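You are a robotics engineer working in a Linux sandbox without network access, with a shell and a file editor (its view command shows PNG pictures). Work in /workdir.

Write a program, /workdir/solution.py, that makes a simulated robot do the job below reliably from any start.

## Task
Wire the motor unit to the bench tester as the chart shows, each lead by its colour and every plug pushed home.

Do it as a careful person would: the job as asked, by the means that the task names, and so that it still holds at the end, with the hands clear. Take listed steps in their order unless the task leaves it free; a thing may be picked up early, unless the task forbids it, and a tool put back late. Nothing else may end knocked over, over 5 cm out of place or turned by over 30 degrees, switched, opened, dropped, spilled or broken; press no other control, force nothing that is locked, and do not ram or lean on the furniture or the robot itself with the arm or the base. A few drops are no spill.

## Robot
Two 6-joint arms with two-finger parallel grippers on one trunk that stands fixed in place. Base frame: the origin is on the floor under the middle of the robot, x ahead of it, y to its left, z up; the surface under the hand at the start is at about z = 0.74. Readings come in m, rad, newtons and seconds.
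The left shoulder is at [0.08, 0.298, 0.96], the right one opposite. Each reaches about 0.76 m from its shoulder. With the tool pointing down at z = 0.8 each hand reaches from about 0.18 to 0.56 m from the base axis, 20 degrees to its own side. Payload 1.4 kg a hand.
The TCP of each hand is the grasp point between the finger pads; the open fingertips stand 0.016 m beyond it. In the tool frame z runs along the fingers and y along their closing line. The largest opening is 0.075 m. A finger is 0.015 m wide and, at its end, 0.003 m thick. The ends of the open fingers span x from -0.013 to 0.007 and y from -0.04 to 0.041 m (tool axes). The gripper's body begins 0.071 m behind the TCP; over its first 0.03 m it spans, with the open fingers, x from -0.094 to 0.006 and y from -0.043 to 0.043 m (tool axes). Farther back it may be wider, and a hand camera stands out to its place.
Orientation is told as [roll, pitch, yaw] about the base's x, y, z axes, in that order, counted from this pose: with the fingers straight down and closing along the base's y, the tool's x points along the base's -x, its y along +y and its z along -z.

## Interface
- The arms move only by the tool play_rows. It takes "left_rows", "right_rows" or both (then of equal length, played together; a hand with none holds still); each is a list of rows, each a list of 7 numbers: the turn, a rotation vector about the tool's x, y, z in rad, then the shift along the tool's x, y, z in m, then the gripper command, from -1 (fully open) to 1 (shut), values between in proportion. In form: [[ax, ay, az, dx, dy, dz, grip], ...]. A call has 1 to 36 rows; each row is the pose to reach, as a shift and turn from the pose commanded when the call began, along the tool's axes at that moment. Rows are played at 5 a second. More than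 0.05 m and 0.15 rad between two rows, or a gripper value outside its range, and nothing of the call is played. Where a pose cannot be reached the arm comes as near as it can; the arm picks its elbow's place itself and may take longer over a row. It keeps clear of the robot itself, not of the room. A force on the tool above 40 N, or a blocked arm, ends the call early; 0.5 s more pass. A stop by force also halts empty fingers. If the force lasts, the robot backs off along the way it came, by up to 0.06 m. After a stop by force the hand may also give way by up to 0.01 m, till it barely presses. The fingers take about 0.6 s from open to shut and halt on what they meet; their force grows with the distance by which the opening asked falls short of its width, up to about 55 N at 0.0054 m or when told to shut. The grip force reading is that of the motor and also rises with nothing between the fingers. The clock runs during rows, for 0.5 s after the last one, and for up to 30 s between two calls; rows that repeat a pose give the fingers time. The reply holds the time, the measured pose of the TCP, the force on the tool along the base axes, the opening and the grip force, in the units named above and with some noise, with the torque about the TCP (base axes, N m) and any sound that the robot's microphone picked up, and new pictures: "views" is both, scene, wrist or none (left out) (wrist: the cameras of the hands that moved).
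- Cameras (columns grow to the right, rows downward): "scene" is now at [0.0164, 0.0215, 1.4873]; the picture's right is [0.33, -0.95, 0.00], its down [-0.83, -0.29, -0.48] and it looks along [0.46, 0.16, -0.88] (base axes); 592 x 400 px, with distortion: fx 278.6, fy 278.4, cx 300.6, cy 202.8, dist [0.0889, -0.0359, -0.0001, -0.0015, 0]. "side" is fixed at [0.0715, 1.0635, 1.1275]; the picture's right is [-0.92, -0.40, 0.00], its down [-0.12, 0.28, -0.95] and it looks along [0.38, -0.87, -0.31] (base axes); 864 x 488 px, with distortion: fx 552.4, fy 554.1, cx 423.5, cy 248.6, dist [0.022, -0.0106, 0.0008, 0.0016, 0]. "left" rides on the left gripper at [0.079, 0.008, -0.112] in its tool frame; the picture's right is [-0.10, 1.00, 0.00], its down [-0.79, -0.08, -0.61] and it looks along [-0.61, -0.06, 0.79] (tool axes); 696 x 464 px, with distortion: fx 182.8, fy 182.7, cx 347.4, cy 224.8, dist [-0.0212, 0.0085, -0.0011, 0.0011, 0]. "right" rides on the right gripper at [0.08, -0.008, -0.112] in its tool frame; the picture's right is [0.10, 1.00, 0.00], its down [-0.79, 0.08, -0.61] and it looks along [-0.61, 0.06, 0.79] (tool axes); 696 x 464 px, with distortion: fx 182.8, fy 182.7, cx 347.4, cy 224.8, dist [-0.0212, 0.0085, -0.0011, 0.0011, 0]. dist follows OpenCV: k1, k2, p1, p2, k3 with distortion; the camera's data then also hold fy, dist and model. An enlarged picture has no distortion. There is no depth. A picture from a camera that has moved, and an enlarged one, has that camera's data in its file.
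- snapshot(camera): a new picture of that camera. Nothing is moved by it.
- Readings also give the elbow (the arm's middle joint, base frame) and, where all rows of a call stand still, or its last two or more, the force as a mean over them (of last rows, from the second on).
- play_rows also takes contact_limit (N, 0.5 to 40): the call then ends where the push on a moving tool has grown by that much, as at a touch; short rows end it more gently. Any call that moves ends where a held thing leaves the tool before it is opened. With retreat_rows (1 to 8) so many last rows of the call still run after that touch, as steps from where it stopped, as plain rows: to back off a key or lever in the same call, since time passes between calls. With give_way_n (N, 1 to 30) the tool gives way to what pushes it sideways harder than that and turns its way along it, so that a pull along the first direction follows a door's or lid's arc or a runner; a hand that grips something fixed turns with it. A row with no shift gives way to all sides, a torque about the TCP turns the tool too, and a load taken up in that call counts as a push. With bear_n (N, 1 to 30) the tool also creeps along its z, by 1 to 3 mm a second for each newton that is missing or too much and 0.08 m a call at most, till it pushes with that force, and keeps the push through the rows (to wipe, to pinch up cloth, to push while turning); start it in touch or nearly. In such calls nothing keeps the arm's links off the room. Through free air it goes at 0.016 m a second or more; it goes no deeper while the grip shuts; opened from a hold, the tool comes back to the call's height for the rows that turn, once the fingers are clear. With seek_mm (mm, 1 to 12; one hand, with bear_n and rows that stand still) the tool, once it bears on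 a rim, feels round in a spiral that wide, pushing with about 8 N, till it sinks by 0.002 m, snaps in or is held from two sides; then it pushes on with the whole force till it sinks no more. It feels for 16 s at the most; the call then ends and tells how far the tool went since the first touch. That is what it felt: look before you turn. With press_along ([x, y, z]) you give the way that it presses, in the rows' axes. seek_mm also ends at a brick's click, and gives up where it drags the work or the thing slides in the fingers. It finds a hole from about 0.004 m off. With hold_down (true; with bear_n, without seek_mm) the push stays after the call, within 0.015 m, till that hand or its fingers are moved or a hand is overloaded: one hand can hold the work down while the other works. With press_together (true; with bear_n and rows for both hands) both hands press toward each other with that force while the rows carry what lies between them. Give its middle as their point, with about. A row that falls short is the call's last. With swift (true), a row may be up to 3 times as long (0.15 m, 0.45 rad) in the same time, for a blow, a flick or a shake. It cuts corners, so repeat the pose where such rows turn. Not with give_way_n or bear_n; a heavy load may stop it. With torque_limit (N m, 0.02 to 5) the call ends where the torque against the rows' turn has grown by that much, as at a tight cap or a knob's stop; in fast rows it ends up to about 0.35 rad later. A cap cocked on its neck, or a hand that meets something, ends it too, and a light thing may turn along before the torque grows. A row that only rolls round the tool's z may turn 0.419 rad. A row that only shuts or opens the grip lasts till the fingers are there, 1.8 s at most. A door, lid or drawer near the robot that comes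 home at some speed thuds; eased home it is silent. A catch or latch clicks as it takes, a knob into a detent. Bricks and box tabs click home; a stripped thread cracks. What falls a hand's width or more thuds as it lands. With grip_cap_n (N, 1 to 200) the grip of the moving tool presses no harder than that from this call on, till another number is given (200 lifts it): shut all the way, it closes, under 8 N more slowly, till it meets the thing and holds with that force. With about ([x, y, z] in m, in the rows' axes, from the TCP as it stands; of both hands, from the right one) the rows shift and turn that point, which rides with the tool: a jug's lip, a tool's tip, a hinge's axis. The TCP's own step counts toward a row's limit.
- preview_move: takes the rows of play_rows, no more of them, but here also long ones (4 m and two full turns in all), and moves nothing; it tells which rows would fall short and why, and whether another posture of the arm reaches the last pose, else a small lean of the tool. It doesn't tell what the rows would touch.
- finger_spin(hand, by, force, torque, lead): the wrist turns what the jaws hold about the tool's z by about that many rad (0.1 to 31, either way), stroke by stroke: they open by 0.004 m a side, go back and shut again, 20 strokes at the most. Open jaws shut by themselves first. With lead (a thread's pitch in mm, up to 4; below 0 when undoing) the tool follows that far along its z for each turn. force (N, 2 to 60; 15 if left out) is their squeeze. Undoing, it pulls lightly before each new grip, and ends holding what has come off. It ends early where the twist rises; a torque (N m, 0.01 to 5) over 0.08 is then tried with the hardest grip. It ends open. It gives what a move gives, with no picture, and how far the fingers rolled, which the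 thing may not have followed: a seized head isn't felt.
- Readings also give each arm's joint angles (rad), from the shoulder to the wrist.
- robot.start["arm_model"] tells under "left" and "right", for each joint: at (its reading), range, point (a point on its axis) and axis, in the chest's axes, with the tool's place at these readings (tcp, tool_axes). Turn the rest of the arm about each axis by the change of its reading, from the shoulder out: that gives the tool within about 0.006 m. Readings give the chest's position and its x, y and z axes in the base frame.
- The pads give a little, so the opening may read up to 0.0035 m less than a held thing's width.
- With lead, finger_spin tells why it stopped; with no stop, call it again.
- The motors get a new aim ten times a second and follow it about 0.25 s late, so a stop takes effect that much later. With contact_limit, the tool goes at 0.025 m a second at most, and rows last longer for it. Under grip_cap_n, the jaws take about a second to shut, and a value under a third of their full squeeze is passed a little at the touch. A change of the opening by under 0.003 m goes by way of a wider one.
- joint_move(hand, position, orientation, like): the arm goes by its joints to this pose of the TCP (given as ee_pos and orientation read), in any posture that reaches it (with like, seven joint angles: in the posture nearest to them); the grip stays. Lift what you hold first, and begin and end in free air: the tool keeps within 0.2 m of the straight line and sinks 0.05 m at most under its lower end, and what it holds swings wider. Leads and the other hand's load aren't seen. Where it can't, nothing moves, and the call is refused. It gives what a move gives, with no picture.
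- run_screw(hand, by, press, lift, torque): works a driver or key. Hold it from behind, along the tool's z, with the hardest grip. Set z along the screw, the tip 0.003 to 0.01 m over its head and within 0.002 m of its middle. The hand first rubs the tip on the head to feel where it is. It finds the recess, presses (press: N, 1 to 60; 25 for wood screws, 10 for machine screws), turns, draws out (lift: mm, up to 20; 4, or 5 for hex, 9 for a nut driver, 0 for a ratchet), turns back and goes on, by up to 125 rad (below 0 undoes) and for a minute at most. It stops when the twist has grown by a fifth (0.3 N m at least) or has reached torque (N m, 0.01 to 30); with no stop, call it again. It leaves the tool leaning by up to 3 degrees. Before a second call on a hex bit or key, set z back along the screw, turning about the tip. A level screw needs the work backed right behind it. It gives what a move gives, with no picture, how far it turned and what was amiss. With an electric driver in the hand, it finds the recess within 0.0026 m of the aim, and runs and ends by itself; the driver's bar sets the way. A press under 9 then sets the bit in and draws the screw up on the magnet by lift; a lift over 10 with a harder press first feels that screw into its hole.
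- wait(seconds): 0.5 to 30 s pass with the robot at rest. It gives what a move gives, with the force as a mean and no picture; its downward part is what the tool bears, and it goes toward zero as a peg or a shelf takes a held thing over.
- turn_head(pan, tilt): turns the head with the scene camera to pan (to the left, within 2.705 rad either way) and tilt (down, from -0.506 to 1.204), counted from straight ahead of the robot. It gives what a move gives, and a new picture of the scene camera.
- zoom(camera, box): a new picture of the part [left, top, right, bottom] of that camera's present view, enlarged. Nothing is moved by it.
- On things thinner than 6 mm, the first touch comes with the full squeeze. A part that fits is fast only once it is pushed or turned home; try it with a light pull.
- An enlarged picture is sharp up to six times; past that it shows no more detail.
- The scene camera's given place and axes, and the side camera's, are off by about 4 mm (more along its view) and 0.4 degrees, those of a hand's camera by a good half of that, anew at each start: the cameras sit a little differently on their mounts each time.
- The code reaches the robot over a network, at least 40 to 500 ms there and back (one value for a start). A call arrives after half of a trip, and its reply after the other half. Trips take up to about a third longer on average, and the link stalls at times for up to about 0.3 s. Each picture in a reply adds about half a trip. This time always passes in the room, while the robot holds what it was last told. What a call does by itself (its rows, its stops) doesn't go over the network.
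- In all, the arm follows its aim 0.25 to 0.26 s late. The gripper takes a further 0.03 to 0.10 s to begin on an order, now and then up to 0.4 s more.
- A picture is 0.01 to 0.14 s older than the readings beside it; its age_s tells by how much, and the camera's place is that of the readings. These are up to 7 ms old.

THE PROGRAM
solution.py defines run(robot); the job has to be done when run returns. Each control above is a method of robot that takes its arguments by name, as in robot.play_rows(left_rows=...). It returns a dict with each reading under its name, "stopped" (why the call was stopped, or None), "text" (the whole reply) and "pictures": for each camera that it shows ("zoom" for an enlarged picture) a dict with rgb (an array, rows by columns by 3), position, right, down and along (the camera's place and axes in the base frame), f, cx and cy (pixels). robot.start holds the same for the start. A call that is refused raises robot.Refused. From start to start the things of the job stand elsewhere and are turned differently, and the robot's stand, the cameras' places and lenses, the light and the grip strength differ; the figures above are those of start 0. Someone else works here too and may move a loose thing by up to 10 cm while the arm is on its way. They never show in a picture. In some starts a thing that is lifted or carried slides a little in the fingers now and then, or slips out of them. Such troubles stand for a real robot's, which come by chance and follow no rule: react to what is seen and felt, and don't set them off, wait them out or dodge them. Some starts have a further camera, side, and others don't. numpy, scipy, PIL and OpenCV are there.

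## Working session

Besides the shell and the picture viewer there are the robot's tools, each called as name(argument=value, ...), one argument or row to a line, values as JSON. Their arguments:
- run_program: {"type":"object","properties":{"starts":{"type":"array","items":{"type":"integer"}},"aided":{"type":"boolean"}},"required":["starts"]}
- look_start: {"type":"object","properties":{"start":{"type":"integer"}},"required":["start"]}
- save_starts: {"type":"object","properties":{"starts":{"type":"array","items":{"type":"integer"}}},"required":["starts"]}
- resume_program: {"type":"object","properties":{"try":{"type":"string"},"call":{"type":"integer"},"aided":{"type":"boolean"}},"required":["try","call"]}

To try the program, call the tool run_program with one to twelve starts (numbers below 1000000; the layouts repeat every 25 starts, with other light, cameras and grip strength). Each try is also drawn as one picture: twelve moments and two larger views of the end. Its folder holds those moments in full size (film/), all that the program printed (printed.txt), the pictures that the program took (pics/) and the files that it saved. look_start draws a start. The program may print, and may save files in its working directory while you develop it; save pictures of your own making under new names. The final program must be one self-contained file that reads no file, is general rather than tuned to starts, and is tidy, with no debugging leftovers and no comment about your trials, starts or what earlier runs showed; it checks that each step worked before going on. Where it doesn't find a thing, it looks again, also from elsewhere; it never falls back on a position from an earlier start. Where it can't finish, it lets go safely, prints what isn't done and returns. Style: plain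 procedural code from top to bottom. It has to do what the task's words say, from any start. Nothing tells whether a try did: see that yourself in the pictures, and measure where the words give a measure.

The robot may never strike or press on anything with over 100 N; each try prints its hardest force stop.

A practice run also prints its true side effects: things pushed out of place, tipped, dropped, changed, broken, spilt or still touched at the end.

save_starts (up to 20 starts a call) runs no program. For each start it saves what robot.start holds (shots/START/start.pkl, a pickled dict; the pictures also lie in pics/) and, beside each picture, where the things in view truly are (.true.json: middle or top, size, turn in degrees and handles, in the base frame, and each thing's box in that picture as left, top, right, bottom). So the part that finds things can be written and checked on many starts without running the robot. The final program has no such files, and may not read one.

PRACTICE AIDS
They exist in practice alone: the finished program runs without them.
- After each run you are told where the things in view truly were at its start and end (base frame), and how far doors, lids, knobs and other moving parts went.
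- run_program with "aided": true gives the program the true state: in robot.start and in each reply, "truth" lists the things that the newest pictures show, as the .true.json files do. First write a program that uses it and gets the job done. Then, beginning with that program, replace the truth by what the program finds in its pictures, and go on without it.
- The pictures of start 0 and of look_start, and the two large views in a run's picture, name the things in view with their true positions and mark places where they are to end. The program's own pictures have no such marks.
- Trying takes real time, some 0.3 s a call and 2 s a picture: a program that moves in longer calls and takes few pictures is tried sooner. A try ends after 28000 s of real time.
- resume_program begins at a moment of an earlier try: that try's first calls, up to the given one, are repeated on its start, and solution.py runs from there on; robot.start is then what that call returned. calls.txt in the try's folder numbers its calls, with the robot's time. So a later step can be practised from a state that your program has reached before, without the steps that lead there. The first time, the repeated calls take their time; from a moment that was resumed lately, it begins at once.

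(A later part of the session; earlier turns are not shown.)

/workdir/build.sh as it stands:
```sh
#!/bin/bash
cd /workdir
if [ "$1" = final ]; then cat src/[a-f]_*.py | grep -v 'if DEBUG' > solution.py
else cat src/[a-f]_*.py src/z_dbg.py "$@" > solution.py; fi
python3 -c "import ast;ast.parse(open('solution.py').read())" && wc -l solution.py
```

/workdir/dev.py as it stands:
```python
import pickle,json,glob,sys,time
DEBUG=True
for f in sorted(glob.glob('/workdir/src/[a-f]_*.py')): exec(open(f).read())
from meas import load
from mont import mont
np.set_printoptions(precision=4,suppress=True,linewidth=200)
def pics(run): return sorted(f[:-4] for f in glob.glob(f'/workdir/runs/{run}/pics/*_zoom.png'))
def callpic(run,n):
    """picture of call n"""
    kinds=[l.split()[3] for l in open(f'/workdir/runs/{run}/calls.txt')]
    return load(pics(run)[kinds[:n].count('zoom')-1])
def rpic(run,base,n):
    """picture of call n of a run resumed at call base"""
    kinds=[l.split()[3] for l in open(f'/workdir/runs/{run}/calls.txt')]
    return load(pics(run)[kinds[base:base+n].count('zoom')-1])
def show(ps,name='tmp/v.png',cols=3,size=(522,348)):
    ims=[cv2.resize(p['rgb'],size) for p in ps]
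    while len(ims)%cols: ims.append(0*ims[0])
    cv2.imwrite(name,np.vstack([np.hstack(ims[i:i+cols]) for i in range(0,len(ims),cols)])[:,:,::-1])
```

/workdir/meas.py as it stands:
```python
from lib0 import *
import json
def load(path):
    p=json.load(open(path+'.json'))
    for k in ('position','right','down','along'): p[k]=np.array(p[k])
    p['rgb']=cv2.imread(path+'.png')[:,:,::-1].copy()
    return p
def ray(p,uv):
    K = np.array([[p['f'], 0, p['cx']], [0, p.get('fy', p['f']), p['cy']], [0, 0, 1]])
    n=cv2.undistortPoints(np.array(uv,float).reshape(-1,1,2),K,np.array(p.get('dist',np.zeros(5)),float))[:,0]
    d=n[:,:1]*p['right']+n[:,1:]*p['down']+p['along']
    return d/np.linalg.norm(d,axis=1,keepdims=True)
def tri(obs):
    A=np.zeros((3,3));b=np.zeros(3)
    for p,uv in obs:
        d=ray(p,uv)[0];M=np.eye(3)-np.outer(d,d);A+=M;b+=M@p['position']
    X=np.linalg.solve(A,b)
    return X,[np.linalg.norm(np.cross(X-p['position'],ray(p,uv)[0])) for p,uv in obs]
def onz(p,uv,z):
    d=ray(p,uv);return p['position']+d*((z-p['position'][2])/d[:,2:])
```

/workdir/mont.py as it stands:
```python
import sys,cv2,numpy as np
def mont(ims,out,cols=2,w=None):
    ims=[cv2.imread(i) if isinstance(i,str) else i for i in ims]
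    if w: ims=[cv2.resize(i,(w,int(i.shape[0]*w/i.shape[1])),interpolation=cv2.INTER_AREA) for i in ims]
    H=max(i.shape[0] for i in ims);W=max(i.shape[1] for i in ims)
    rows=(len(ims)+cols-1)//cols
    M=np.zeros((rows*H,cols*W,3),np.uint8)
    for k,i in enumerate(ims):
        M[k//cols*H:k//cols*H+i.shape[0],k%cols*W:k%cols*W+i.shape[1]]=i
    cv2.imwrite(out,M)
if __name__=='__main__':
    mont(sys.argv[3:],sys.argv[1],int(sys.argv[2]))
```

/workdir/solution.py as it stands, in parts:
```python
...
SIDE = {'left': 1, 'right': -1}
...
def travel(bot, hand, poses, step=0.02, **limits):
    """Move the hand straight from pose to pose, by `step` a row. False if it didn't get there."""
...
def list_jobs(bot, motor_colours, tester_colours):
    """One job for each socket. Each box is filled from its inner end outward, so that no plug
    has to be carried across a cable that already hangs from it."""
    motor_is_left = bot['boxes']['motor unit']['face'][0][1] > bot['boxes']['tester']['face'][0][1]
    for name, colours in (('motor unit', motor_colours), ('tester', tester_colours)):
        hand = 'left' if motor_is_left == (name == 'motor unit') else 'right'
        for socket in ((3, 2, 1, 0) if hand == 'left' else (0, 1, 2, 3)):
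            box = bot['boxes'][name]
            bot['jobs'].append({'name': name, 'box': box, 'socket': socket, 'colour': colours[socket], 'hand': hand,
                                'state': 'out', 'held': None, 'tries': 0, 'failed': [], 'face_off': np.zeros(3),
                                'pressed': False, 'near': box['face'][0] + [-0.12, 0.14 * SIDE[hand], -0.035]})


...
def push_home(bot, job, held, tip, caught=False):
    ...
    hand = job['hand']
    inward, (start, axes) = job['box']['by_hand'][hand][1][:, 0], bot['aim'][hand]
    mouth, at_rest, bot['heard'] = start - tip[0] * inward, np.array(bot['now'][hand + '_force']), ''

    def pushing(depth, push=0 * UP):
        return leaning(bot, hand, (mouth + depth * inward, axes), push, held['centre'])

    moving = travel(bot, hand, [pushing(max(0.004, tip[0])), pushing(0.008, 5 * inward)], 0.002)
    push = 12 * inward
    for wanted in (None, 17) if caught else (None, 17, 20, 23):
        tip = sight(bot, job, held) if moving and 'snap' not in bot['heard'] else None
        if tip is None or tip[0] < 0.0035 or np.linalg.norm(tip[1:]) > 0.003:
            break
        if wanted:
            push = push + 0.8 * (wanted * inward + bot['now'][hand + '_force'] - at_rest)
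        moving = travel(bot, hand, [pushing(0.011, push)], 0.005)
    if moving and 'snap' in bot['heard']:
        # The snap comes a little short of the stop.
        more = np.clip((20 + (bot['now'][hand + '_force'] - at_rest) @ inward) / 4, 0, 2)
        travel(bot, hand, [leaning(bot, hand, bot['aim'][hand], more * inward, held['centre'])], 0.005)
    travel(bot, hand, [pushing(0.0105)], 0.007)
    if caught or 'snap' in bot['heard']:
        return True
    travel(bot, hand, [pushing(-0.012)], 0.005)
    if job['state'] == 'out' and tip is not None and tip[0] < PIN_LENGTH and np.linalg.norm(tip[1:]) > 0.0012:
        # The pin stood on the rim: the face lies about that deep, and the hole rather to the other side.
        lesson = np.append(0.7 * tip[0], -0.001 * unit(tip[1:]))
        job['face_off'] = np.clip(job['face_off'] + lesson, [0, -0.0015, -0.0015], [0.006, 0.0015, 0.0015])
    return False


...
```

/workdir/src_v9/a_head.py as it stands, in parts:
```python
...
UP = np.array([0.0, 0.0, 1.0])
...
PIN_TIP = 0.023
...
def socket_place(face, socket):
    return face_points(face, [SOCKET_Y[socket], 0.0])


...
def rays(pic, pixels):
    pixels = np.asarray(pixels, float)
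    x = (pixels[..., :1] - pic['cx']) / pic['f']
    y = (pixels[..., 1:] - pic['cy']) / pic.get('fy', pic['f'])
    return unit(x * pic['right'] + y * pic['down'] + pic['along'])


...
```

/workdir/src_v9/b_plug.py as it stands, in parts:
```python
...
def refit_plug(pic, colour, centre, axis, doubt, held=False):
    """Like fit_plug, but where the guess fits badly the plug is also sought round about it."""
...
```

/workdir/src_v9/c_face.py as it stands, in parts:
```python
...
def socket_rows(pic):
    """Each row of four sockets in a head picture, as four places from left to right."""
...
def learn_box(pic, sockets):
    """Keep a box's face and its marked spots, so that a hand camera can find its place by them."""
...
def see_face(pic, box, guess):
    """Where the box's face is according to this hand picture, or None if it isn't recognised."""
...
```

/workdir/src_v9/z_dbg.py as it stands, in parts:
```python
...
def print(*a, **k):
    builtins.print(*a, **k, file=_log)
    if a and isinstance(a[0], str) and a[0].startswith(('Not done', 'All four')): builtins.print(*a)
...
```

```bash
cd /workdir; sed -n 330,690p solution.py; cat mkresume2.py | head -80; cat src/z_dbg.py
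```

```text
                continue
            level, score = likeliest_axis(pic, blur(mask, 1.0), place)
            for pitch in pitches if score > 1.0 else []:
                guess = at_height(pic, middle, TABLE_Z + PLUG_RADIUS - 0.012 * pitch), direction(heading(level), pitch)
                centre, axis, fit = fit_plug(pic, colour, *guess, [0.01, 0.01, doubt_up, 0.4, 0.08])
                if fit > 0.52:
                    plugs.append((centre, axis))
                    blobs_taken.append(middle)
                    break
    return plugs


def lying_cable(pic, colour, middle, reach):
    """Stretches of the cable of that colour within reach of a place, each told like a plug."""
    rows, cols = np.nonzero(colour_mask(pic, colour, 0.85))
    points = at_height(pic, np.column_stack([cols, rows]), TABLE_Z + CABLE_RADIUS)[:, :2]
    points, stretches = points[np.linalg.norm(points - middle[:2], axis=1) < reach], []
    for seed in 0.012 * np.unique(np.round(points / 0.012), axis=0):
        near = points[np.linalg.norm(points - seed, axis=1) < 0.015]
        if len(near) > 20:
            spread, axes = np.linalg.eigh(np.cov(near.T))
            if spread[0] < CABLE_RADIUS ** 2 and spread[1] > 0.0065 ** 2:
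                stretches.append((np.append(near.mean(0), TABLE_Z + PLUG_RADIUS), np.append(axes[:, 1], 0)))
    return stretches


# ---------------------------------------------------------------- seeing the chart and the boxes

def read_chart(pic):
    """The colours of the chart's upper and lower row of dots, from left to right, or None."""
    dots, colours = [], []
    for colour in HUES:
        mask = np.pad(colour_mask(pic, colour)[2:-2, 2:-2], 2)
        depth = blur(cv2.distanceTransform(mask, cv2.DIST_L2, 5), 0.8)
        for _ in range(8):
            place, radius = peak(depth)
            if radius < 0.0035 * pic['f'] / 1.1:
                break
            cv2.circle(depth, tuple(int(v) for v in place.round()), int(3 * radius), 0, -1)
            dots.append(place)
            colours.append(colour)
    dots, rows = np.array(dots), []
    for row in rows_of_four(dots, 0.12):
        run = dots[row[3]] - dots[row[0]]
        if len({colours[k] for k in row}) == 4 and run[0] > max(2 * abs(run[1]), 0.08 * pic['f']):
            rows.append(row)
    if len(rows) != 2:
        return None
    upper, lower = sorted(rows, key=lambda row: dots[row, 1].mean())
    return [colours[k] for k in upper], [colours[k] for k in lower]


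def socket_rows(pic):
    """Each row of four sockets in a head picture, as four places from left to right."""
    light, size = grey(pic), 0.002 * pic['f']
    dip = blur(light, 2 * size) - blur(light, 0.6 * size)
    rows, cols = np.nonzero((dip == cv2.dilate(dip, np.ones((5, 5)))) & (dip > 2))
    if len(rows) < 4:
        return []
    places = at_height(pic, np.column_stack([cols, rows]), SOCKET_Z)
    angles = np.linspace(0, 2 * np.pi, 16, endpoint=False)
    circle = np.column_stack([0 * angles, np.cos(angles), np.sin(angles)])
    ring, hole = (sample(blur(light, 0.6), project(pic, places[:, None] + r * circle)) for r in (0.0062, 0.001))
    score = (ring.mean(1) - hole.mean(1)) / (ring.std(1) + 0.05 * ring.mean(1) + 1e-6)
    places = places[score > 3.2]
    found = []
    for row in rows_of_four(places, 0.05):
        step = (places[row[0]] - places[row[3]]) / 3
        if abs(np.linalg.norm(step) / SOCKET_PITCH - 1) < 0.1 and step[1] > 0.8 * SOCKET_PITCH:
            found.append(places[row])
    return found


def face_grid(span, step):
    return np.stack(np.meshgrid(np.arange(span[1], span[0] - step / 2, -step),
                                np.arange(span[3], span[2] - step / 2, -step)), -1)


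def face_view(pic, face, span, step):
    """A part of the face as it would look from straight ahead."""
    return sample(grey(pic), project(pic, face_points(face, face_grid(span, step))))


def face_of_sockets(pic, sockets):
    """The face on which four sockets lie; each hole is centred by its symmetry."""
    for _ in range(3):
        axes = frame_along(unit(np.cross(sockets[0] - sockets[3], UP)))
        centred = []
        for place in sockets:
            view = face_view(pic, (place, axes), (-0.011, 0.011, -0.011, 0.011), 2e-4)
            mirrored = view[::-1, ::-1][12:-12, 12:-12].copy()
            half = len(mirrored) // 2
            disc = cv2.circle(np.zeros_like(mirrored), (half, half), half, 1, -1)
            shift = peak(cv2.matchTemplate(view, mirrored, cv2.TM_CCOEFF_NORMED, mask=disc))[0] - 12
            centred.append(face_points((place, axes), -shift * 1e-4))
        sockets = at_height(pic, project(pic, centred), SOCKET_Z)
    scale = 3 * SOCKET_PITCH / np.linalg.norm(sockets[0] - sockets[3])
    return pic['position'] + scale * (sockets.mean(0) - pic['position']), axes


def learn_box(pic, sockets):
    """Keep a box's face and its marked spots, so that a hand camera can find its place by them."""
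    face = face_of_sockets(pic, sockets)
    view = face_view(pic, face, FACE_SPAN, FACE_PIXEL)
    image = np.log(blur(view, 1.0) + 8)
    marked = np.pad(cv2.cornerMinEigenVal(image, 2 * PATCH - 3, 3)[PATCH:-PATCH, PATCH:-PATCH], PATCH)
    spots, faintest = [], 0.03 * marked.max()
    while marked.max() > faintest:
        row, col = np.unravel_index(marked.argmax(), marked.shape)
        spots.append((col, row))
        cv2.circle(marked, (int(col), int(row)), 12, 0, -1)
    spots = np.array(spots)
    drawn = face_grid(FACE_SPAN, FACE_PIXEL)[spots[:, 1], spots[:, 0]]
    # The print lies a little behind the sockets' rings, which shifts it in a slanting view.
    slant = (face_points(face, drawn) - pic['position']) @ face[1]
    printed = np.hypot(np.abs(drawn[:, :1] - SOCKET_Y).min(1), drawn[:, 1]) > 0.015
    true = drawn + RING_PROUD * printed[:, None] * slant[:, 1:] / slant[:, :1]
    rings = np.median(sample(grey(pic), project(pic, [[socket_place(face, k) + 0.007 * UP for k in range(4)]])))
    return {'face': face, 'image': image, 'spots': spots, 'drawn': drawn, 'true': true,
            'shade': np.median(view) / rings}


def spot_scores(pic, box, face, reach, stride=1):
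    """For each spot of the box, how well it matches at each shift within reach."""
    span = np.array(FACE_SPAN) + reach * FACE_PIXEL * np.array([-1, 1, -1, 1])
    view = cv2.GaussianBlur(face_view(pic, face, span, FACE_PIXEL), (0, 0), 0.5, sigmaY=1.2)
    view, scores = np.log(blur(view, 1.0) + 8), []
    for col, row in box['spots'] - PATCH:
        wide, size = 2 * (PATCH + reach) + 1, 2 * PATCH + 1
        area = view[row:row + wide:stride, col:col + wide:stride].copy()
        patch = box['image'][row:row + size:stride, col:col + size:stride].copy()
        scores.append(cv2.matchTemplate(area, patch, cv2.TM_CCOEFF_NORMED))
    return scores


def see_face(pic, box, guess):
    """Where the box's face is according to this hand picture, or None if it isn't recognised."""
    eye = pic['position']
    votes = sum(cv2.dilate(np.clip(scores - 0.6, 0, 1) ** 2, np.ones((7, 7)))
                for scores in spot_scores(pic, box, guess, 100, 2))
    face = face_points(guess, (100 - 2 * peak(blur(votes, 2))[0]) * FACE_PIXEL), guess[1]

    def moved(x):
        return eye + turn(x[3:]) @ (face[0] - eye) + x[:3], turn(x[3:]) @ face[1]

    def misses(x):
        origin, axes = moved(x)
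        hits = eye + sights * ((origin - eye) @ axes[:, 0] / (sights @ axes[:, 0]))[:, None]
        return (hits - origin) @ axes[:, 1:] - box['true'][matched]

    def residuals(x):
        miss, (origin, axes) = misses(x) / softness, moved(x)
        size = np.linalg.norm(miss, axis=1, keepdims=True) + 1e-9
        return np.concatenate([(miss * np.sqrt(np.log1p(size ** 2)) / size).ravel(),
                               turn_between(guess[1], axes) / 0.1, (origin - guess[0]) / 0.03])

    for reach, softness in ((24, 2e-3), (14, 1e-3), (8, 4e-4), (4, 2e-4), (3, 2e-4)):
        shifts, scores = map(np.array, zip(*map(peak, spot_scores(pic, box, face, reach))))
        matched = scores > 0.82
        if matched.sum() < 12:
            return None
        sights = unit(face_points(face, (box['drawn'] - (shifts - reach) * FACE_PIXEL)[matched]) - eye)
        x = least_squares(residuals, np.zeros(6), x_scale=[1e-3] * 3 + [1e-2] * 3, max_nfev=30).x
        agreeing = np.sum(np.linalg.norm(misses(x), axis=1) < 4e-4)
        face = moved(x)
    return face if agreeing >= 20 else None


# ---------------------------------------------------------------- moving and looking

def begin(robot):
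    """All that is known about the robot and the job; every step is handed this."""
    start = robot.start
    bot = {'robot': robot, 'now': start, 'heard': '', 'head': None, 'views': dict(start['pictures']),
           'arms': start['arm_model'], 'aim': {}, 'grip': {}, 'mount': {}, 'mount_error': {'scene': np.zeros(3)},
           'parked': {}, 'boxes': {}, 'jobs': []}
    for hand in SIDE:
        place, axes = bot['aim'][hand] = pose(bot, hand)
        view = bot['views'][hand]
        bot['mount'][hand] = np.array([view['position'] - place, view['right'], view['down'], view['along']]) @ axes
        bot['mount_error'][hand], bot['grip'][hand], bot['parked'][hand] = np.zeros(3), OPEN, False
    return bot


def order(bot, control, **arguments):
    reply = getattr(bot['robot'], control)(**arguments)
    if 'left_ee_pos' in reply:
        bot['now'] = reply
    bot['heard'] += ''.join(line for line in reply['text'].split('\n') if line.startswith('heard'))
    return reply


def pose(bot, hand):
    return np.array(bot['now'][hand + '_ee_pos']), tool_axes(*bot['now'][hand + '_orientation'])


def row_to(bot, hand, place, axes):
    start, start_axes = bot['aim'][hand]
    row = [*turn_between(start_axes, axes) @ start_axes, *(place - start) @ start_axes, bot['grip'][hand]]
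    return [float(value) for value in row]


def travel(bot, hand, poses, step=0.02, **limits):
    """Move the hand straight from pose to pose, by `step` a row. False if it didn't get there."""
    path = [bot['aim'][hand]]
    for place, axes in poses:
        start, start_axes = path[-1]
        swing = turn_between(start_axes, axes)
        count = int(max(np.linalg.norm(place - start) / step, np.linalg.norm(swing) / min(0.14, 25 * step))) + 1
        path += [(start + part * (place - start), turn(part * swing) @ start_axes)
                 for part in np.arange(1, count + 1) / count]
    path = path[1:] + path[-1:]
    bot['parked'][hand] = False
    for first in range(0, len(path), 36):
        piece = path[first:first + 36]
        reply = order(bot, 'play_rows', **{hand + '_rows': [row_to(bot, hand, *each) for each in piece]}, **limits)
        if reply['stopped'] or 'out of reach' in reply['text']:
            bot['aim'][hand] = pose(bot, hand)
            return False
        bot['aim'][hand] = piece[-1]
    return True


def steer(bot, hand, place, axes):
    """The aim that should bring the hand to a pose, given how far the soft joints trail now."""
    (aim, aim_axes), (now, now_axes) = bot['aim'][hand], pose(bot, hand)
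    return aim + place - now, axes @ now_axes.T @ aim_axes


def set_grip(bot, hand, grip):
    bot['grip'][hand] = grip
    reply = order(bot, 'play_rows', **{hand + '_rows': [row_to(bot, hand, *bot['aim'][hand])] * 3})
    if reply['stopped']:
        bot['aim'][hand] = pose(bot, hand)


def holds_barrel(bot, hand):
    return 0.0105 < bot['now'][hand + '_grip_width'] < 0.017


def in_reach(bot, hand, poses):
    reply = order(bot, 'preview_move', **{hand + '_rows': [row_to(bot, hand, *each) for each in poses]})
    return 'short' not in reply['text']


def raised(bot, hand, rise, lean=0.2):
    """The hand's pose that much higher, on a way that leans from the boxes or from the robot."""
    place, axes = bot['aim'][hand]
    return place + [np.clip(OPEN_GROUND_X - place[0], -lean * rise, lean * rise), 0, rise], axes


def park(bot, hand):
    """Take the empty hand up and out to its side, clear of the head's view."""
    place, orientation = np.array([0.12, 0.62 * SIDE[hand], 1.05]), [0.0, -0.3, 1.3 * SIDE[hand]]
    for lean in (0.2, 0.5, 1.0):
        if bot['parked'][hand]:
            return
        bot['grip'][hand] = OPEN
        way = [raised(bot, hand, max(0.0, 0.93 - bot['aim'][hand][0][2]), lean), (place, tool_axes(*orientation))]
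        bot['parked'][hand] = travel(bot, hand, way, 0.04)
        if not bot['parked'][hand] and pose(bot, hand)[0][2] > 0.91:
            with suppress(bot['robot'].Refused):
                reply = order(bot, 'joint_move', hand=hand, position=place.tolist(), orientation=orientation)
                bot['aim'][hand], bot['parked'][hand] = pose(bot, hand), not reply['stopped']


def arm_chain(arm, angles):
    """The tool's pose and each joint's axis and pivot, in the chest's axes."""
    axes, offset, spindles, pivots = np.eye(3), np.zeros(3), [], []
    for joint in JOINTS:
        spindle, pivot = unit(np.array(arm['axis'][joint])), np.array(arm['point'][joint])
        spindles.append(axes @ spindle)
        pivots.append(axes @ pivot + offset)
        swing = turn(spindle * (angles[joint] - arm['at'][joint]))
        axes, offset = axes @ swing, offset + axes @ (pivot - swing @ pivot)
    return axes @ arm['tcp'] + offset, axes @ np.array(arm['tool_axes']).T, np.array(spindles), np.array(pivots)


def leaning(bot, hand, aim, force, point):
    """The aim at which the soft joints press with that force at a point of the tool, and not aside."""
    angles = np.array(bot['now'][hand + '_joint angles'])
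    place, axes, spindles, pivots = arm_chain(bot['arms'][hand], angles)
    angles[JOINTS] += np.cross(spindles, place + axes @ point - pivots) @ force / JOINT_STIFFNESS
    bent, bent_axes, _, _ = arm_chain(bot['arms'][hand], angles)
    return aim[0] + bent - place, bent_axes @ axes.T @ aim[1]


def face_head(bot, head_pose):
    if bot['head'] != head_pose:
        bot['views']['scene'] = order(bot, 'turn_head', pan=head_pose[0], tilt=head_pose[1])['pictures']['scene']
        bot['head'] = head_pose


def look(bot, camera, point, span):
    """An enlarged picture that shows about `span` across at the point."""
    view, axes = dict(bot['views'][camera]), np.eye(3)
    if camera in SIDE:
        place, axes = pose(bot, camera)
        offset, view['right'], view['down'], view['along'] = bot['mount'][camera] @ axes.T
        view['position'] = place + offset
    size = np.array(view['rgb'].shape[1::-1])
    half = size / 2 * np.clip(span * pixels_per_metre(view, point) / size[0], 1 / 6, 0.9)
    middle = np.clip(project(view, point), half, size - half)
    box = [int(edge) for edge in np.concatenate([middle - half, middle + half])]
    pic = order(bot, 'zoom', camera=camera, box=box)['pictures']['zoom']
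    return dict(pic, position=pic['position'] - axes @ bot['mount_error'][camera])


def fingertips_off(bot, hand, pic):
    """How far from their true place the open fingertips seem to be in the picture; zero if not seen."""
    (place, axes), opening = pose(bot, hand), bot['now'][hand + '_grip_width']
    light, off = np.log(blur(pic['rgb'].max(2), 0.7) + 8), np.zeros(3)
    # The fingers' outlines depend on where they stand, so they are drawn again by the first result.
    for _ in range(2):
        tips = []
        for side in (-1, 1):
            corners = project(pic, place + off + (FINGERTIP + [0, opening / 2, 0]) * [1, side, 1] @ axes.T)
            half = int(0.007 * pixels_per_metre(pic, place + axes @ FINGERTIP[0]))
            drawn = np.full((2 * half + 1, 2 * half + 1), 255, np.uint8)
            cv2.fillPoly(drawn, [np.int32(16 * (corners - corners[0] + half))], 0, cv2.LINE_AA, 4)
            wedge = blur(drawn, 0.7) - blur(drawn, 6)
            tips.append(peak(cv2.matchTemplate(light - blur(light, 6), wedge, cv2.TM_CCOEFF_NORMED))[0] + half)
        sights = rays(pic, tips)
        sights /= (sights @ (sights.mean(0) @ axes * [1, 0, 1] @ axes.T))[:, None]
        across, width = sights[1] - sights[0], np.linalg.norm(sights[1] - sights[0]) + 1e-9
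        off = pic['position'] + sights.mean(0) * opening / width - place - axes @ FINGERTIP[0]
        if np.linalg.norm(off) > 0.014:
            return np.zeros(3)
    return off if across @ axes[:, 1] > 0.9995 * width else np.zeros(3)


def correct_mount(bot, hand, point):
    """Correct the hand camera's place by the fingertips in a close look at a point near them.
    Gives the corrected picture, and how far things were seen from their place before."""
    pic = look(bot, hand, point, 0.08)
    error = fingertips_off(bot, hand, pic)
    bot['mount_error'][hand] += error @ pose(bot, hand)[1]
    return dict(pic, position=pic['position'] - error), error


# ---------------------------------------------------------------- what the head finds

def find_boxes(bot):
    """Find both rows of sockets; the dark box is the motor unit, the pale one the tester."""
    for head_pose in HEAD_POSES:
        face_head(bot, head_pose)
        for y in (0.38, -0.12, 0.13, 0.63, -0.37):
            for sockets in socket_rows(look(bot, 'scene', np.array([0.5, y, SOCKET_Z]), 0.6)):
                if any(np.linalg.norm(box['face'][0] - sockets.mean(0)) < 0.1 for box in bot['boxes'].values()):
                    continue
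                pic = look(bot, 'scene', sockets.mean(0), 0.3)
                for close in socket_rows(pic)[:1]:
                    box = learn_box(pic, close)
                    name = 'motor unit' if box['shade'] < 0.75 else 'tester'
                    bot['boxes'][name] = dict(box, height=BOX_HEIGHT[name], by_hand={})
            if len(bot['boxes']) == 2:
                level_head(bot)
                return True
    return False


"""python3 mkresume2.py RUN: as mkresume, for a run without log"""
import sys,base64,zlib
exec(open('dev.py').read())
run=sys.argv[1]; boxes={}
for n in range(6,12):
    pic=callpic(run,n); rows=socket_rows(pic)
    print(n,round(pic['f']),len(rows))
    if rows and pic['f']>1100:
        box=learn_box(pic,rows[0]); name='motor unit' if box['shade']<0.75 else 'tester'
        boxes[name]=dict(box,height=BOX_HEIGHT[name],by_hand={})
src=open('mkresume.py').read()
exec(src[src.index('def plain'):])


DEBUG = True
np.set_printoptions(precision=4, suppress=True, linewidth=200)
import builtins
_log = open('log.txt', 'w', buffering=1)
def print(*a, **k):
    builtins.print(*a, **k, file=_log)
    if a and isinstance(a[0], str) and a[0].startswith(('Not done', 'All four')): builtins.print(*a)
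_order, _n = order, [0]
def order(bot, control, **arguments):
    reply = _order(bot, control, **arguments)
    _n[0] += 1
    extra = [l for l in reply['text'].split('\n') if not l.startswith(('time', 'left_', 'right_', 'chest', 'head ', 'stops so', 'every row', 'left joints', 'right joints')) and 'times; it' not in l]
    if extra: print('  !', _n[0], control, ' | '.join(extra)[:260])
    if control == 'zoom': print('  #%d' % _n[0], end=' ')
    return reply
```

```bash
cd /workdir; cat > t_miss.py <<'E'
exec(open('dev.py').read())
run=sys.argv[1]; colour=sys.argv[2]; name=sys.argv[3]; k=int(sys.argv[4]); a,b=int(sys.argv[5]),int(sys.argv[6])
boxes={}; ps=pics(run)
for f in ps[:10]:
    pic=load(f); rows=socket_rows(pic)
    if rows and pic['f']>1000:
        box=learn_box(pic,rows[0]); boxes['motor' if box['shade']<0.75 else 'tester']=box
    if len(boxes)==2: break
box=boxes[name]; guess=box['face']
side=1 if name=='motor' else -1
R=np.array([[-0.10*side,1,0],[-0.79,-0.08*side,-0.61],[-0.61,-0.06*side,0.79]])
view=load(f'/workdir/runs/{run}/pics/000_{"left" if side==1 else "right"}')
prev=None
for f in ps:
    n=int(f.split('/')[-1][:3])
    if not a<=n<=b: continue
    pic=load(f)
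    face=see_face(pic,box,guess)
    if face is None: print(n,'no face'); prev=None; continue
    guess=face
    inward=face[1][:,0]
    best=None
    # guess: along the ray through the picture's middle, 0.14 m
    c0=pic['position']+rays(pic,[pic['rgb'].shape[1]/2,pic['rgb'].shape[0]/2])*0.137-0.004*UP
    c,ax,fit=refit_plug(pic,colour,c0,inward,[0.01,0.003,0.003,0.1,0.2],True)
    c,ax,fit=refit_plug(pic,colour,c,ax,[0.003,0.003,0.003,0.03,0.1],True)
    tip=(c+PIN_TIP*ax-socket_place(face,k))@face[1]
    print(n,'tip mm',np.round(tip*1000,1),'axis',np.round(ax@face[1],3),'fit',round(fit,2),'face',np.round(face[0],4),'dist',round(np.linalg.norm(c-pic['position']),4))
E
python3 t_miss.py 056_start11019 red motor 0 208 244; python3 t_miss.py 056_start11019 red motor 0 458 474; grep -A60 '^19[0-9] ' runs/056_start11019/calls.txt | head -0
```

```text
      face 58 of 67 263
208 tip mm [-22.4  -1.9  -0.7] axis [1.    0.006 0.004] fit 0.76 face [0.5213 0.4163 0.7859] dist 0.1556
      face 63 of 74 263
210 tip mm [-9.3  0.3  2.5] axis [ 1.    -0.009  0.003] fit 0.82 face [0.5213 0.4166 0.7853] dist 0.156
      face 61 of 71 263
212 tip mm [-3.4  0.1  0.6] axis [ 1.    -0.006 -0.001] fit 0.79 face [0.5211 0.4164 0.7854] dist 0.1559
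      face 53 of 60 263
215 tip mm [2.5 0.6 0.9] axis [ 1.     0.012 -0.019] fit 0.83 face [0.5224 0.4152 0.7849] dist 0.1559
      face 58 of 67 263
218 tip mm [-10.1  -1.4  -2.7] axis [1.    0.011 0.002] fit 0.77 face [0.5205 0.4187 0.7865] dist 0.1559
      face 61 of 74 263
220 tip mm [-5.1  1.9  2.5] axis [ 1.    -0.009 -0.005] fit 0.83 face [0.5208 0.4168 0.7853] dist 0.156
      face 59 of 70 263
222 tip mm [-4.4 -0.3 -0.8] axis [ 1.    -0.003 -0.007] fit 0.8 face [0.5209 0.4165 0.7854] dist 0.1559
      face 53 of 59 263
224 tip mm [2.6 0.6 0.9] axis [ 1.     0.01  -0.019] fit 0.86 face [0.5224 0.4149 0.785 ] dist 0.156
      face 57 of 63 263
228 tip mm [-9.1 -0.9 -2.6] axis [1.    0.006 0.01 ] fit 0.78 face [0.5205 0.4187 0.7863] dist 0.156
      face 61 of 74 263
230 tip mm [-6.2  1.1  2.4] axis [ 1.    -0.002 -0.005] fit 0.84 face [0.5208 0.417  0.785 ] dist 0.1559
      face 60 of 68 263
232 tip mm [-3.6 -1.2  0.9] axis [ 1.    -0.009 -0.001] fit 0.83 face [0.5211 0.4163 0.7852] dist 0.1559
      face 53 of 61 263
234 tip mm [2.4 0.6 0.9] axis [ 1.     0.008 -0.022] fit 0.86 face [0.5225 0.4148 0.7853] dist 0.1558
      face 55 of 64 263
238 tip mm [-8.6 -1.1 -1.6] axis [1.    0.005 0.002] fit 0.83 face [0.5205 0.4187 0.786 ] dist 0.1559
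      face 63 of 74 263
240 tip mm [-5.8  0.6  2.3] axis [ 1.    -0.008 -0.003] fit 0.84 face [0.5212 0.4165 0.7853] dist 0.1557
      face 60 of 69 263
242 tip mm [-2.4  0.4  0.9] axis [ 1.    -0.009 -0.004] fit 0.8 face [0.521  0.4161 0.785 ] dist 0.1561
      face 53 of 61 263
244 tip mm [2.2 0.5 1. ] axis [ 1.     0.004 -0.017] fit 0.83 face [0.5224 0.4151 0.7851] dist 0.1558
      face 58 of 69 263
458 tip mm [-20.9  -0.1  -2. ] axis [1.    0.002 0.014] fit 0.76 face [0.5215 0.4161 0.786 ] dist 0.1553
      face 63 of 71 263
461 tip mm [-10.3  -0.9   1.8] axis [ 1.    -0.015  0.011] fit 0.83 face [0.5215 0.4165 0.7858] dist 0.1556
      face 61 of 68 263
463 tip mm [-2.9  0.5  0.9] axis [ 1.     0.009 -0.005] fit 0.81 face [0.521  0.4164 0.7853] dist 0.1555
      face 52 of 60 263
465 tip mm [2.3 0.6 0.9] axis [ 1.     0.018 -0.021] fit 0.83 face [0.5225 0.4148 0.7855] dist 0.1555
      face 59 of 71 263
468 tip mm [-11.4  -1.6  -2.3] axis [ 1.     0.017 -0.002] fit 0.78 face [0.5204 0.4186 0.7866] dist 0.1554
      face 64 of 73 263
470 tip mm [-4.6  1.4  1.8] axis [ 1.    -0.005 -0.005] fit 0.84 face [0.5206 0.4167 0.7855] dist 0.1557
      face 59 of 69 263
472 tip mm [-4.3 -0.7 -0.2] axis [ 1.    -0.011 -0.002] fit 0.83 face [0.5211 0.4162 0.7857] dist 0.1557
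      face 52 of 60 263
474 tip mm [4.5 0.6 0.9] axis [ 1.     0.004 -0.006] fit 0.83 face [0.5223 0.4148 0.7854] dist 0.1557
```

```bash
cd /workdir; python3 - <<'E'
exec(open('dev.py').read())
ps=[load(f'/workdir/runs/056_start11019/pics/{n}_zoom') for n in (210,212,215,218,472,474)]
for p in ps: p['rgb']=np.clip(255*(p['rgb']/255.)**0.6,0,255).astype(np.uint8)
show(ps)
E
```

```text
(no output)
```

View /workdir/tmp/v.png

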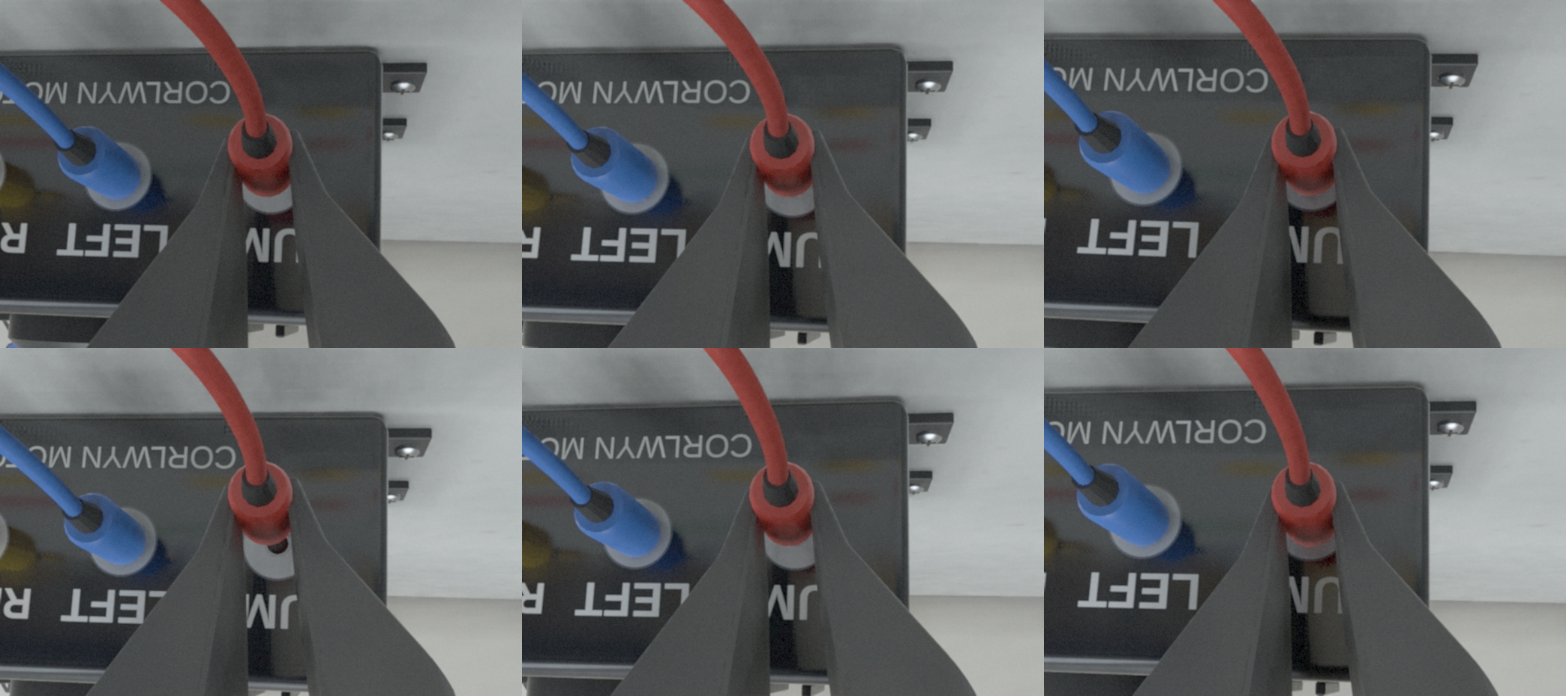

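```bash
cd /workdir; python3 t_miss.py 056_start11002 green tester 1 164 226 | grep -v '   face'; echo; python3 t_miss.py 056_start11002 green tester 1 423 427 | grep -v '   face'; echo;  python3 t_miss.py 056_start11002 yellow tester 3 382 405 | grep -v '   face'; sed -n 148,206p runs/056_start11002/calls.txt | awk '{printf "%s:%s:%s  ", $1,$2,substr($4,1,4)}'; echo; tail -25 runs/056_start11002/calls.txt | awk '{printf "%s:%s:%s  ", $1,$2,substr($4,1,4)}'; cat mkresume.py; cat resume.py | head -60
```

```text
164 tip mm [-22.5  -3.    1.1] axis [ 1.    -0.003  0.004] fit 0.77 face [ 0.4668 -0.0744  0.7752] dist 0.1531
166 tip mm [-10.7   1.9   0.3] axis [1.    0.001 0.008] fit 0.79 face [ 0.4669 -0.074   0.7756] dist 0.1534
168 tip mm [-3.4  1.8 -0.3] axis [ 1.     0.002 -0.004] fit 0.77 face [ 0.4667 -0.0741  0.776 ] dist 0.1535
171 tip mm [-3.7 -1.6 -0.6] axis [ 1.     0.007 -0.006] fit 0.82 face [ 0.4669 -0.0738  0.7759] dist 0.1533
173 tip mm [-1.8  3.3  1.1] axis [1.    0.001 0.003] fit 0.82 face [ 0.4664 -0.0736  0.776 ] dist 0.1534
175 tip mm [-4.5 -1.6  0.6] axis [ 1.     0.001 -0.003] fit 0.8 face [ 0.4669 -0.074   0.776 ] dist 0.1534
177 tip mm [-3.5 -0.1 -1.2] axis [ 1.     0.    -0.001] fit 0.8 face [ 0.4669 -0.0742  0.776 ] dist 0.1534
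180 tip mm [ 7.4  0.1 -0.8] axis [ 1.     0.002 -0.002] fit 0.79 face [ 0.4686 -0.0747  0.7766] dist 0.1533
182 tip mm [10.4  0.1 -0.7] axis [ 1.    -0.     0.004] fit 0.82 face [ 0.4712 -0.0745  0.7778] dist 0.1535
184 tip mm [10.2  0.1 -0.6] axis [ 1.    -0.     0.004] fit 0.82 face [ 0.471  -0.0761  0.778 ] dist 0.1533
189 tip mm [-2.5 -0.9 -0.4] axis [ 0.999 -0.011  0.031] fit 0.77 face [ 0.4659 -0.0717  0.7765] dist 0.1534
191 tip mm [-5.2 -0.2  1.9] axis [ 1.    -0.002  0.002] fit 0.83 face [ 0.4667 -0.0738  0.7757] dist 0.1534
193 tip mm [-2.2  1.2  2.9] axis [ 1.    -0.005  0.007] fit 0.82 face [ 0.467  -0.0739  0.776 ] dist 0.1534
195 tip mm [-5.  -1.9 -1.8] axis [ 1.     0.003 -0.003] fit 0.77 face [ 0.4671 -0.0739  0.7761] dist 0.1532
197 tip mm [-1.2  1.7 -0.6] axis [ 1.    -0.001 -0.002] fit 0.79 face [ 0.4667 -0.0738  0.776 ] dist 0.1532
199 tip mm [-4.1 -0.1 -1.2] axis [ 1.     0.    -0.005] fit 0.82 face [ 0.4669 -0.0738  0.7761] dist 0.1533
202 tip mm [ 6.7  0.1 -0.8] axis [ 1.     0.007 -0.011] fit 0.79 face [ 0.4682 -0.0738  0.7775] dist 0.1533
204 tip mm [ 8.6  0.1 -0.7] axis [ 1.     0.009 -0.014] fit 0.82 face [ 0.4711 -0.0744  0.7787] dist 0.1534
206 tip mm [ 9.4  0.2 -0.8] axis [ 1.     0.012 -0.013] fit 0.79 face [ 0.4712 -0.0748  0.7781] dist 0.1534
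208 tip mm [ 9.4  0.1 -0.7] axis [ 1.     0.007 -0.013] fit 0.8 face [ 0.4721 -0.0752  0.779 ] dist 0.1532
213 tip mm [-8.1 -1.1 -0.6] axis [ 1.     0.005 -0.014] fit 0.79 face [ 0.4656 -0.0716  0.7764] dist 0.153
215 tip mm [-8.  -0.8  0.6] axis [ 1.    -0.001  0.004] fit 0.83 face [ 0.467  -0.0738  0.7758] dist 0.1533
217 tip mm [-0.2  0.1  0.8] axis [ 1.    -0.007  0.008] fit 0.83 face [ 0.4667 -0.0739  0.7759] dist 0.1535
219 tip mm [ 5.8  0.1 -0.7] axis [ 1.    -0.005 -0.012] fit 0.82 face [ 0.4687 -0.0742  0.7776] dist 0.1532
221 tip mm [ 8.6  0.1 -0.7] axis [ 1.    -0.001 -0.007] fit 0.84 face [ 0.4709 -0.0743  0.7785] dist 0.1534
224 tip mm [11.1  0.1 -0.8] axis [1.    0.001 0.001] fit 0.82 face [ 0.4708 -0.0751  0.7789] dist 0.1535
226 tip mm [11.   0.  -0.7] axis [1.    0.    0.002] fit 0.79 face [ 0.4734 -0.0753  0.78  ] dist 0.1533

423 tip mm [10.   0.1 -0.4] axis [ 1.    -0.006  0.018] fit 0.83 face [ 0.467  -0.0731  0.7758] dist 0.155
425 tip mm [ 9.9 -0.1 -0.3] axis [ 1.    -0.008  0.024] fit 0.83 face [ 0.4688 -0.0735  0.7772] dist 0.1548
427 tip mm [11.6  0.1 -0.3] axis [ 1.    -0.005  0.018] fit 0.82 face [ 0.4708 -0.0738  0.7786] dist 0.1552

382 tip mm [-11.4  -1.6   4.1] axis [ 0.999 -0.015  0.034] fit 0.85 face [ 0.4686 -0.0738  0.776 ] dist 0.1534
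384 tip mm [-1.5  1.2  1.4] axis [ 1.    -0.004  0.004] fit 0.83 face [ 0.4683 -0.0738  0.7765] dist 0.1534
386 tip mm [-6.3 -0.7 -0.9] axis [ 1.    -0.002  0.004] fit 0.83 face [ 0.4688 -0.0738  0.7763] dist 0.1535
388 tip mm [-1.7  0.7  1.4] axis [ 1.     0.007 -0.003] fit 0.85 face [ 0.4688 -0.0735  0.7765] dist 0.1534
391 tip mm [-4.8 -1.2 -0.9] axis [ 1.     0.001 -0.003] fit 0.86 face [ 0.4686 -0.0738  0.7765] dist 0.1536
393 tip mm [-0.5  0.6  2.3] axis [1.    0.005 0.004] fit 0.85 face [ 0.4688 -0.0738  0.7764] dist 0.1534
395 tip mm [-5.4 -1.2 -1.4] axis [ 1.    -0.004 -0.003] fit 0.86 face [ 0.4687 -0.0738  0.7766] dist 0.1535
397 tip mm [-1.4  0.   0.4] axis [ 1.    -0.002 -0.001] fit 0.85 face [ 0.4688 -0.0739  0.7765] dist 0.1535
399 tip mm [ 6.6  0.6 -0.9] axis [ 1.     0.002 -0.008] fit 0.85 face [ 0.4706 -0.0736  0.778 ] dist 0.1534
401 tip mm [ 8.7  0.7 -0.8] axis [ 1.     0.004 -0.01 ] fit 0.85 face [ 0.4728 -0.0737  0.7802] dist 0.1533
403 tip mm [ 9.6  0.7 -0.8] axis [ 1.     0.006 -0.009] fit 0.85 face [ 0.4747 -0.0731  0.7817] dist 0.1533
405 tip mm [11.7  0.7 -0.7] axis [ 1.     0.006 -0.001] fit 0.85 face [ 0.4756 -0.073   0.7829] dist 0.1532
148:195.4:play  149:195.5:zoom  150:197.6:play  151:197.7:zoom  152:202.6:play  153:202.7:zoom  154:205.6:play  155:205.6:zoom  156:207.6:play  157:207.7:zoom  158:211.2:play  159:212.2:play  160:214.0:play  161:214.1:zoom  162:216.2:play  163:216.2:zoom  164:218.3:play  165:218.4:zoom  166:220.5:play  167:220.6:zoom  168:222.7:play  169:222.8:zoom  170:224.8:play  171:224.9:zoom  172:230.0:play  173:230.1:zoom  174:233.0:play  175:233.1:zoom  176:234.7:play  177:234.7:zoom  178:236.9:play  179:236.9:zoom  180:240.8:play  181:241.7:play  182:243.5:play  183:243.7:zoom  184:245.6:play  185:245.7:zoom  186:247.7:play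  187:247.8:zoom  188:252.3:play  189:252.4:zoom  190:255.4:play  191:255.5:zoom  192:257.3:play  193:257.3:zoom  194:260.3:play  195:260.4:zoom  196:263.3:play  197:264.5:play  198:265.9:play  199:267.5:play  200:272.3:play  201:272.3:zoom  202:273.0:prev  203:275.6:play  204:277.1:play  205:277.2:zoom  206:277.7:prev  
366:523.5:play  367:525.1:play  368:529.5:play  369:529.6:zoom  370:530.0:zoom  371:534.6:play  372:536.2:play  373:536.3:zoom  374:539.9:play  375:540.0:zoom  376:542.8:play  377:542.8:zoom  378:544.4:play  379:544.4:zoom  380:548.0:play  381:548.1:zoom  382:550.8:play  383:550.8:zoom  384:553.5:play  385:555.7:play  386:557.0:play  387:558.6:play  388:563.4:play  389:563.5:zoom  390:564.0:zoom  """python3 mkresume.py RUN: resume shim with the boxes of that run embedded"""
import sys,base64,zlib
exec(open('dev.py').read())
run=sys.argv[1]; boxes={}
log=open(f'runs/{run}/log.txt').read()
import re
for n,name in re.findall(r'#(\d+) (motor unit|tester) \[',log):
    pic=callpic(run,int(n)); box=learn_box(pic,socket_rows(pic)[0])
    boxes[name]=dict(box,height=BOX_HEIGHT[name],by_hand={})
def plain(v):
    if isinstance(v,dict): return {k:plain(x) for k,x in v.items()}
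    if isinstance(v,tuple): return tuple(map(plain,v))
    if isinstance(v,np.ndarray): return ('A',v.dtype.str,v.shape,v.tobytes())
    return float(v)
blob=base64.b64encode(zlib.compress(pickle.dumps(plain(boxes),2))).decode()
open('resume_run.py','w').write(open('resume.py').read()+f'''
import base64, zlib, pickle
BLOB = {blob!r}
def unplain(v):
    if isinstance(v, dict): return {{k: unplain(x) for k, x in v.items()}}
    if isinstance(v, tuple) and v[0] == 'A': return np.frombuffer(v[3], v[1]).reshape(v[2]).copy()
    if isinstance(v, tuple): return tuple(map(unplain, v))
    return v
def find_boxes(bot):
    bot['boxes'] = unplain(pickle.loads(zlib.decompress(base64.b64decode(BLOB))))
    level_head(bot)
    return True
''')
print({k:v['face'][0] for k,v in boxes.items()})
ARM = {'left': {'at': [-0.52639, 0.08186, 0.0, 1.61844, 1.43798, 1.57725, -0.51976], 'range': [[-2.58309, 3.01942], [-1.53589, 2.05949], [0.0, 0.0], [0.03491, 3.05433], [-1.53589, 1.53589], [0.03491, 3.10669], [-2.05949, 2.05949]], 'point': [[0.06, 0.3, -0.0409], [0.0773, 0.31, 0.0], [0.0773, 0.31, 0.0], [0.096, 0.3209, 0.2631], [0.3127, 0.4468, 0.291], [0.3471, 0.4668, 0.2171], [0.3129, 0.4472, 0.1817]], 'axis': [[0.0, 0.0, -1.0], [-0.5024, 0.8646, 0.0], [0.0, 0.0, 0.0], [-0.5024, 0.8646, 0.0], [-0.5024, 0.8646, 0.0], [0.8646, 0.5024, 0.0034], [0.0003, -0.0073, 1.0]], 'slides': [False, False, False, False, False, False, False], 'tcp': [0.2689, 0.4479, 0.0507], 'tool_axes': [[-1.0, -0.0066, 0.0003], [-0.0066, 1.0, 0.0073], [-0.0003, 0.0073, -1.0]]}, 'right': {'at': [0.5037, 0.21607, 0.0, 1.45595, 1.46695, 1.56678, 0.50004], 'range': [[-2.58309, 3.01942], [-1.53589, 2.05949], [0.0, 0.0], [0.03491, 3.05433], [-1.53589, 1.53589], [0.03491, 3.10669], [-2.05949, 2.05949]], 'point': [[0.06, -0.3, -0.0409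], [0.0775, -0.2903, 0.0], [0.0775, -0.2903, 0.0], [0.1271, -0.263, 0.2579], [0.3459, -0.1424, 0.2928], [0.3807, -0.1233, 0.2189], [0.3461, -0.1422, 0.1835]], 'axis': [[0.0, 0.0, 1.0], [-0.4826, 0.8758, 0.0], [0.0, 0.0, 0.0], [-0.4826, 0.8758, 0.0], [-0.4826, 0.8758, 0.0], [-0.8758, -0.4826, -0.0026], [0.0004, 0.0048, -1.0]], 'slides': [False, False, False, False, False, False, False], 'tcp': [0.3021, -0.1417, 0.0525], 'tool_axes': [[-1.0, -0.0036, -0.0004], [-0.0036, 1.0, 0.0048], [0.0004, 0.0048, -1.0]]}}
_begin = begin
def begin(robot):
    start = dict(robot.wait(seconds=0.5), arm_model=ARM)
    start['pictures'] = {c: robot.snapshot(camera=c)['pictures'][c] for c in ('scene', 'left', 'right')}
    class P: pass
    p = P(); p.start = start
    bot = _begin(p); bot['robot'] = robot
    return bot
wire_front_leads = check_sockets
```

```bash
cd /workdir; python3 - <<'E'
import glob
def rep(old,new):
    hits=[f for f in glob.glob('src/[a-f]_*.py') if old in open(f).read()]
    assert len(hits)==1,(old,hits)
    s=open(hits[0]).read(); assert s.count(old)==1; open(hits[0],'w').write(s.replace(old,new))
rep("""'state': 'out', 'held': None, 'tries': 0, 'failed': [], 'face_off': np.zeros(3),
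                                'pressed': False, 'near': box['face'][0] + [-0.12, 0.14 * SIDE[hand], -0.035]})""",
"""'state': 'out', 'held': None, 'tries': 0, 'misses': 0, 'failed': [],
                                'pressed': False, 'face_off': np.zeros(3),
                                'near': box['face'][0] + [-0.12, 0.14 * SIDE[hand], -0.035]})""")
rep("""    push = 12 * inward
""","""    # A pin that is in the hole can seem to stop early, so each miss lowers the depth that counts as in.
    push, least_depth = 12 * inward, max(0.001, 0.0035 - 0.001 * job['misses'])
""")
rep("tip[0] < 0.0035 or","tip[0] < least_depth or")
rep("""    travel(bot, hand, [pushing(-0.012)], 0.005)
""","""    travel(bot, hand, [pushing(-0.012)], 0.005)
    job['misses'] += 1
""")
E
./build.sh final; diff final_v9.py solution.py; cp solution.py final_v10.py
python3 mkresume2.py 056_start11019; sed -n 140,165p runs/056_start11019/calls.txt | awk '{printf "%s:%s:%s  ", $1,$2,substr($4,1,4)}'; python3 - <<'E'
import glob
kinds=[l.split()[3] for l in open('/workdir/runs/056_start11019/calls.txt')]
ps=sorted(glob.glob('/workdir/runs/056_start11019/pics/*_zoom.png'))
z=[i+1 for i,k in enumerate(kinds) if k=='zoom']
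print([(c,p.split('/')[-1][:3]) for c,p in zip(z,ps) if 165<int(p.split('/')[-1][:3])<215])
E
```

```text
1271 solution.py
721,722c721,723
<                                 'state': 'out', 'held': None, 'tries': 0, 'failed': [], 'face_off': np.zeros(3),
<                                 'pressed': False, 'near': box['face'][0] + [-0.12, 0.14 * SIDE[hand], -0.035]})
---
>                                 'state': 'out', 'held': None, 'tries': 0, 'misses': 0, 'failed': [],
>                                 'pressed': False, 'face_off': np.zeros(3),
>                                 'near': box['face'][0] + [-0.12, 0.14 * SIDE[hand], -0.035]})
1113c1114,1115
<     push = 12 * inward
---
>     # A pin that is in the hole can seem to stop early, so each miss lowers the depth that counts as in.
>     push, least_depth = 12 * inward, max(0.001, 0.0035 - 0.001 * job['misses'])
1116c1118
<         if tip is None or tip[0] < 0.0035 or np.linalg.norm(tip[1:]) > 0.003:
---
>         if tip is None or tip[0] < least_depth or np.linalg.norm(tip[1:]) > 0.003:
1128a1131
>     job['misses'] += 1
6 868 1
7 1577 1
8 835 1
9 1551 1
10 790 0
11 1038 1
{'motor unit': array([0.5144, 0.4071, 0.7736]), 'tester': array([ 0.5103, -0.0726,  0.7729])}
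140:231.7:play  141:233.3:play  142:237.1:play  143:237.2:zoom  144:237.8:prev  145:240.4:play  146:242.2:play  147:242.3:zoom  148:243.0:prev  149:246.1:play  150:246.3:zoom  151:250.6:play  152:250.7:zoom  153:253.5:play  154:253.7:zoom  155:255.3:play  156:259.2:play  157:259.4:zoom  158:261.2:play  159:264.1:play  160:266.5:play  161:268.0:play  162:269.7:play  163:273.0:play  164:273.2:zoom  165:273.7:prev  [(143, '171'), (147, '175'), (150, '179'), (152, '181'), (154, '183'), (157, '187'), (164, '195'), (168, '199'), (171, '202'), (173, '205'), (176, '208'), (178, '210'), (180, '212')]
```

```bash
cd /workdir; ./build.sh resume_run.py; grep -c least_depth solution.py
```

```text
1336 solution.py
2
```

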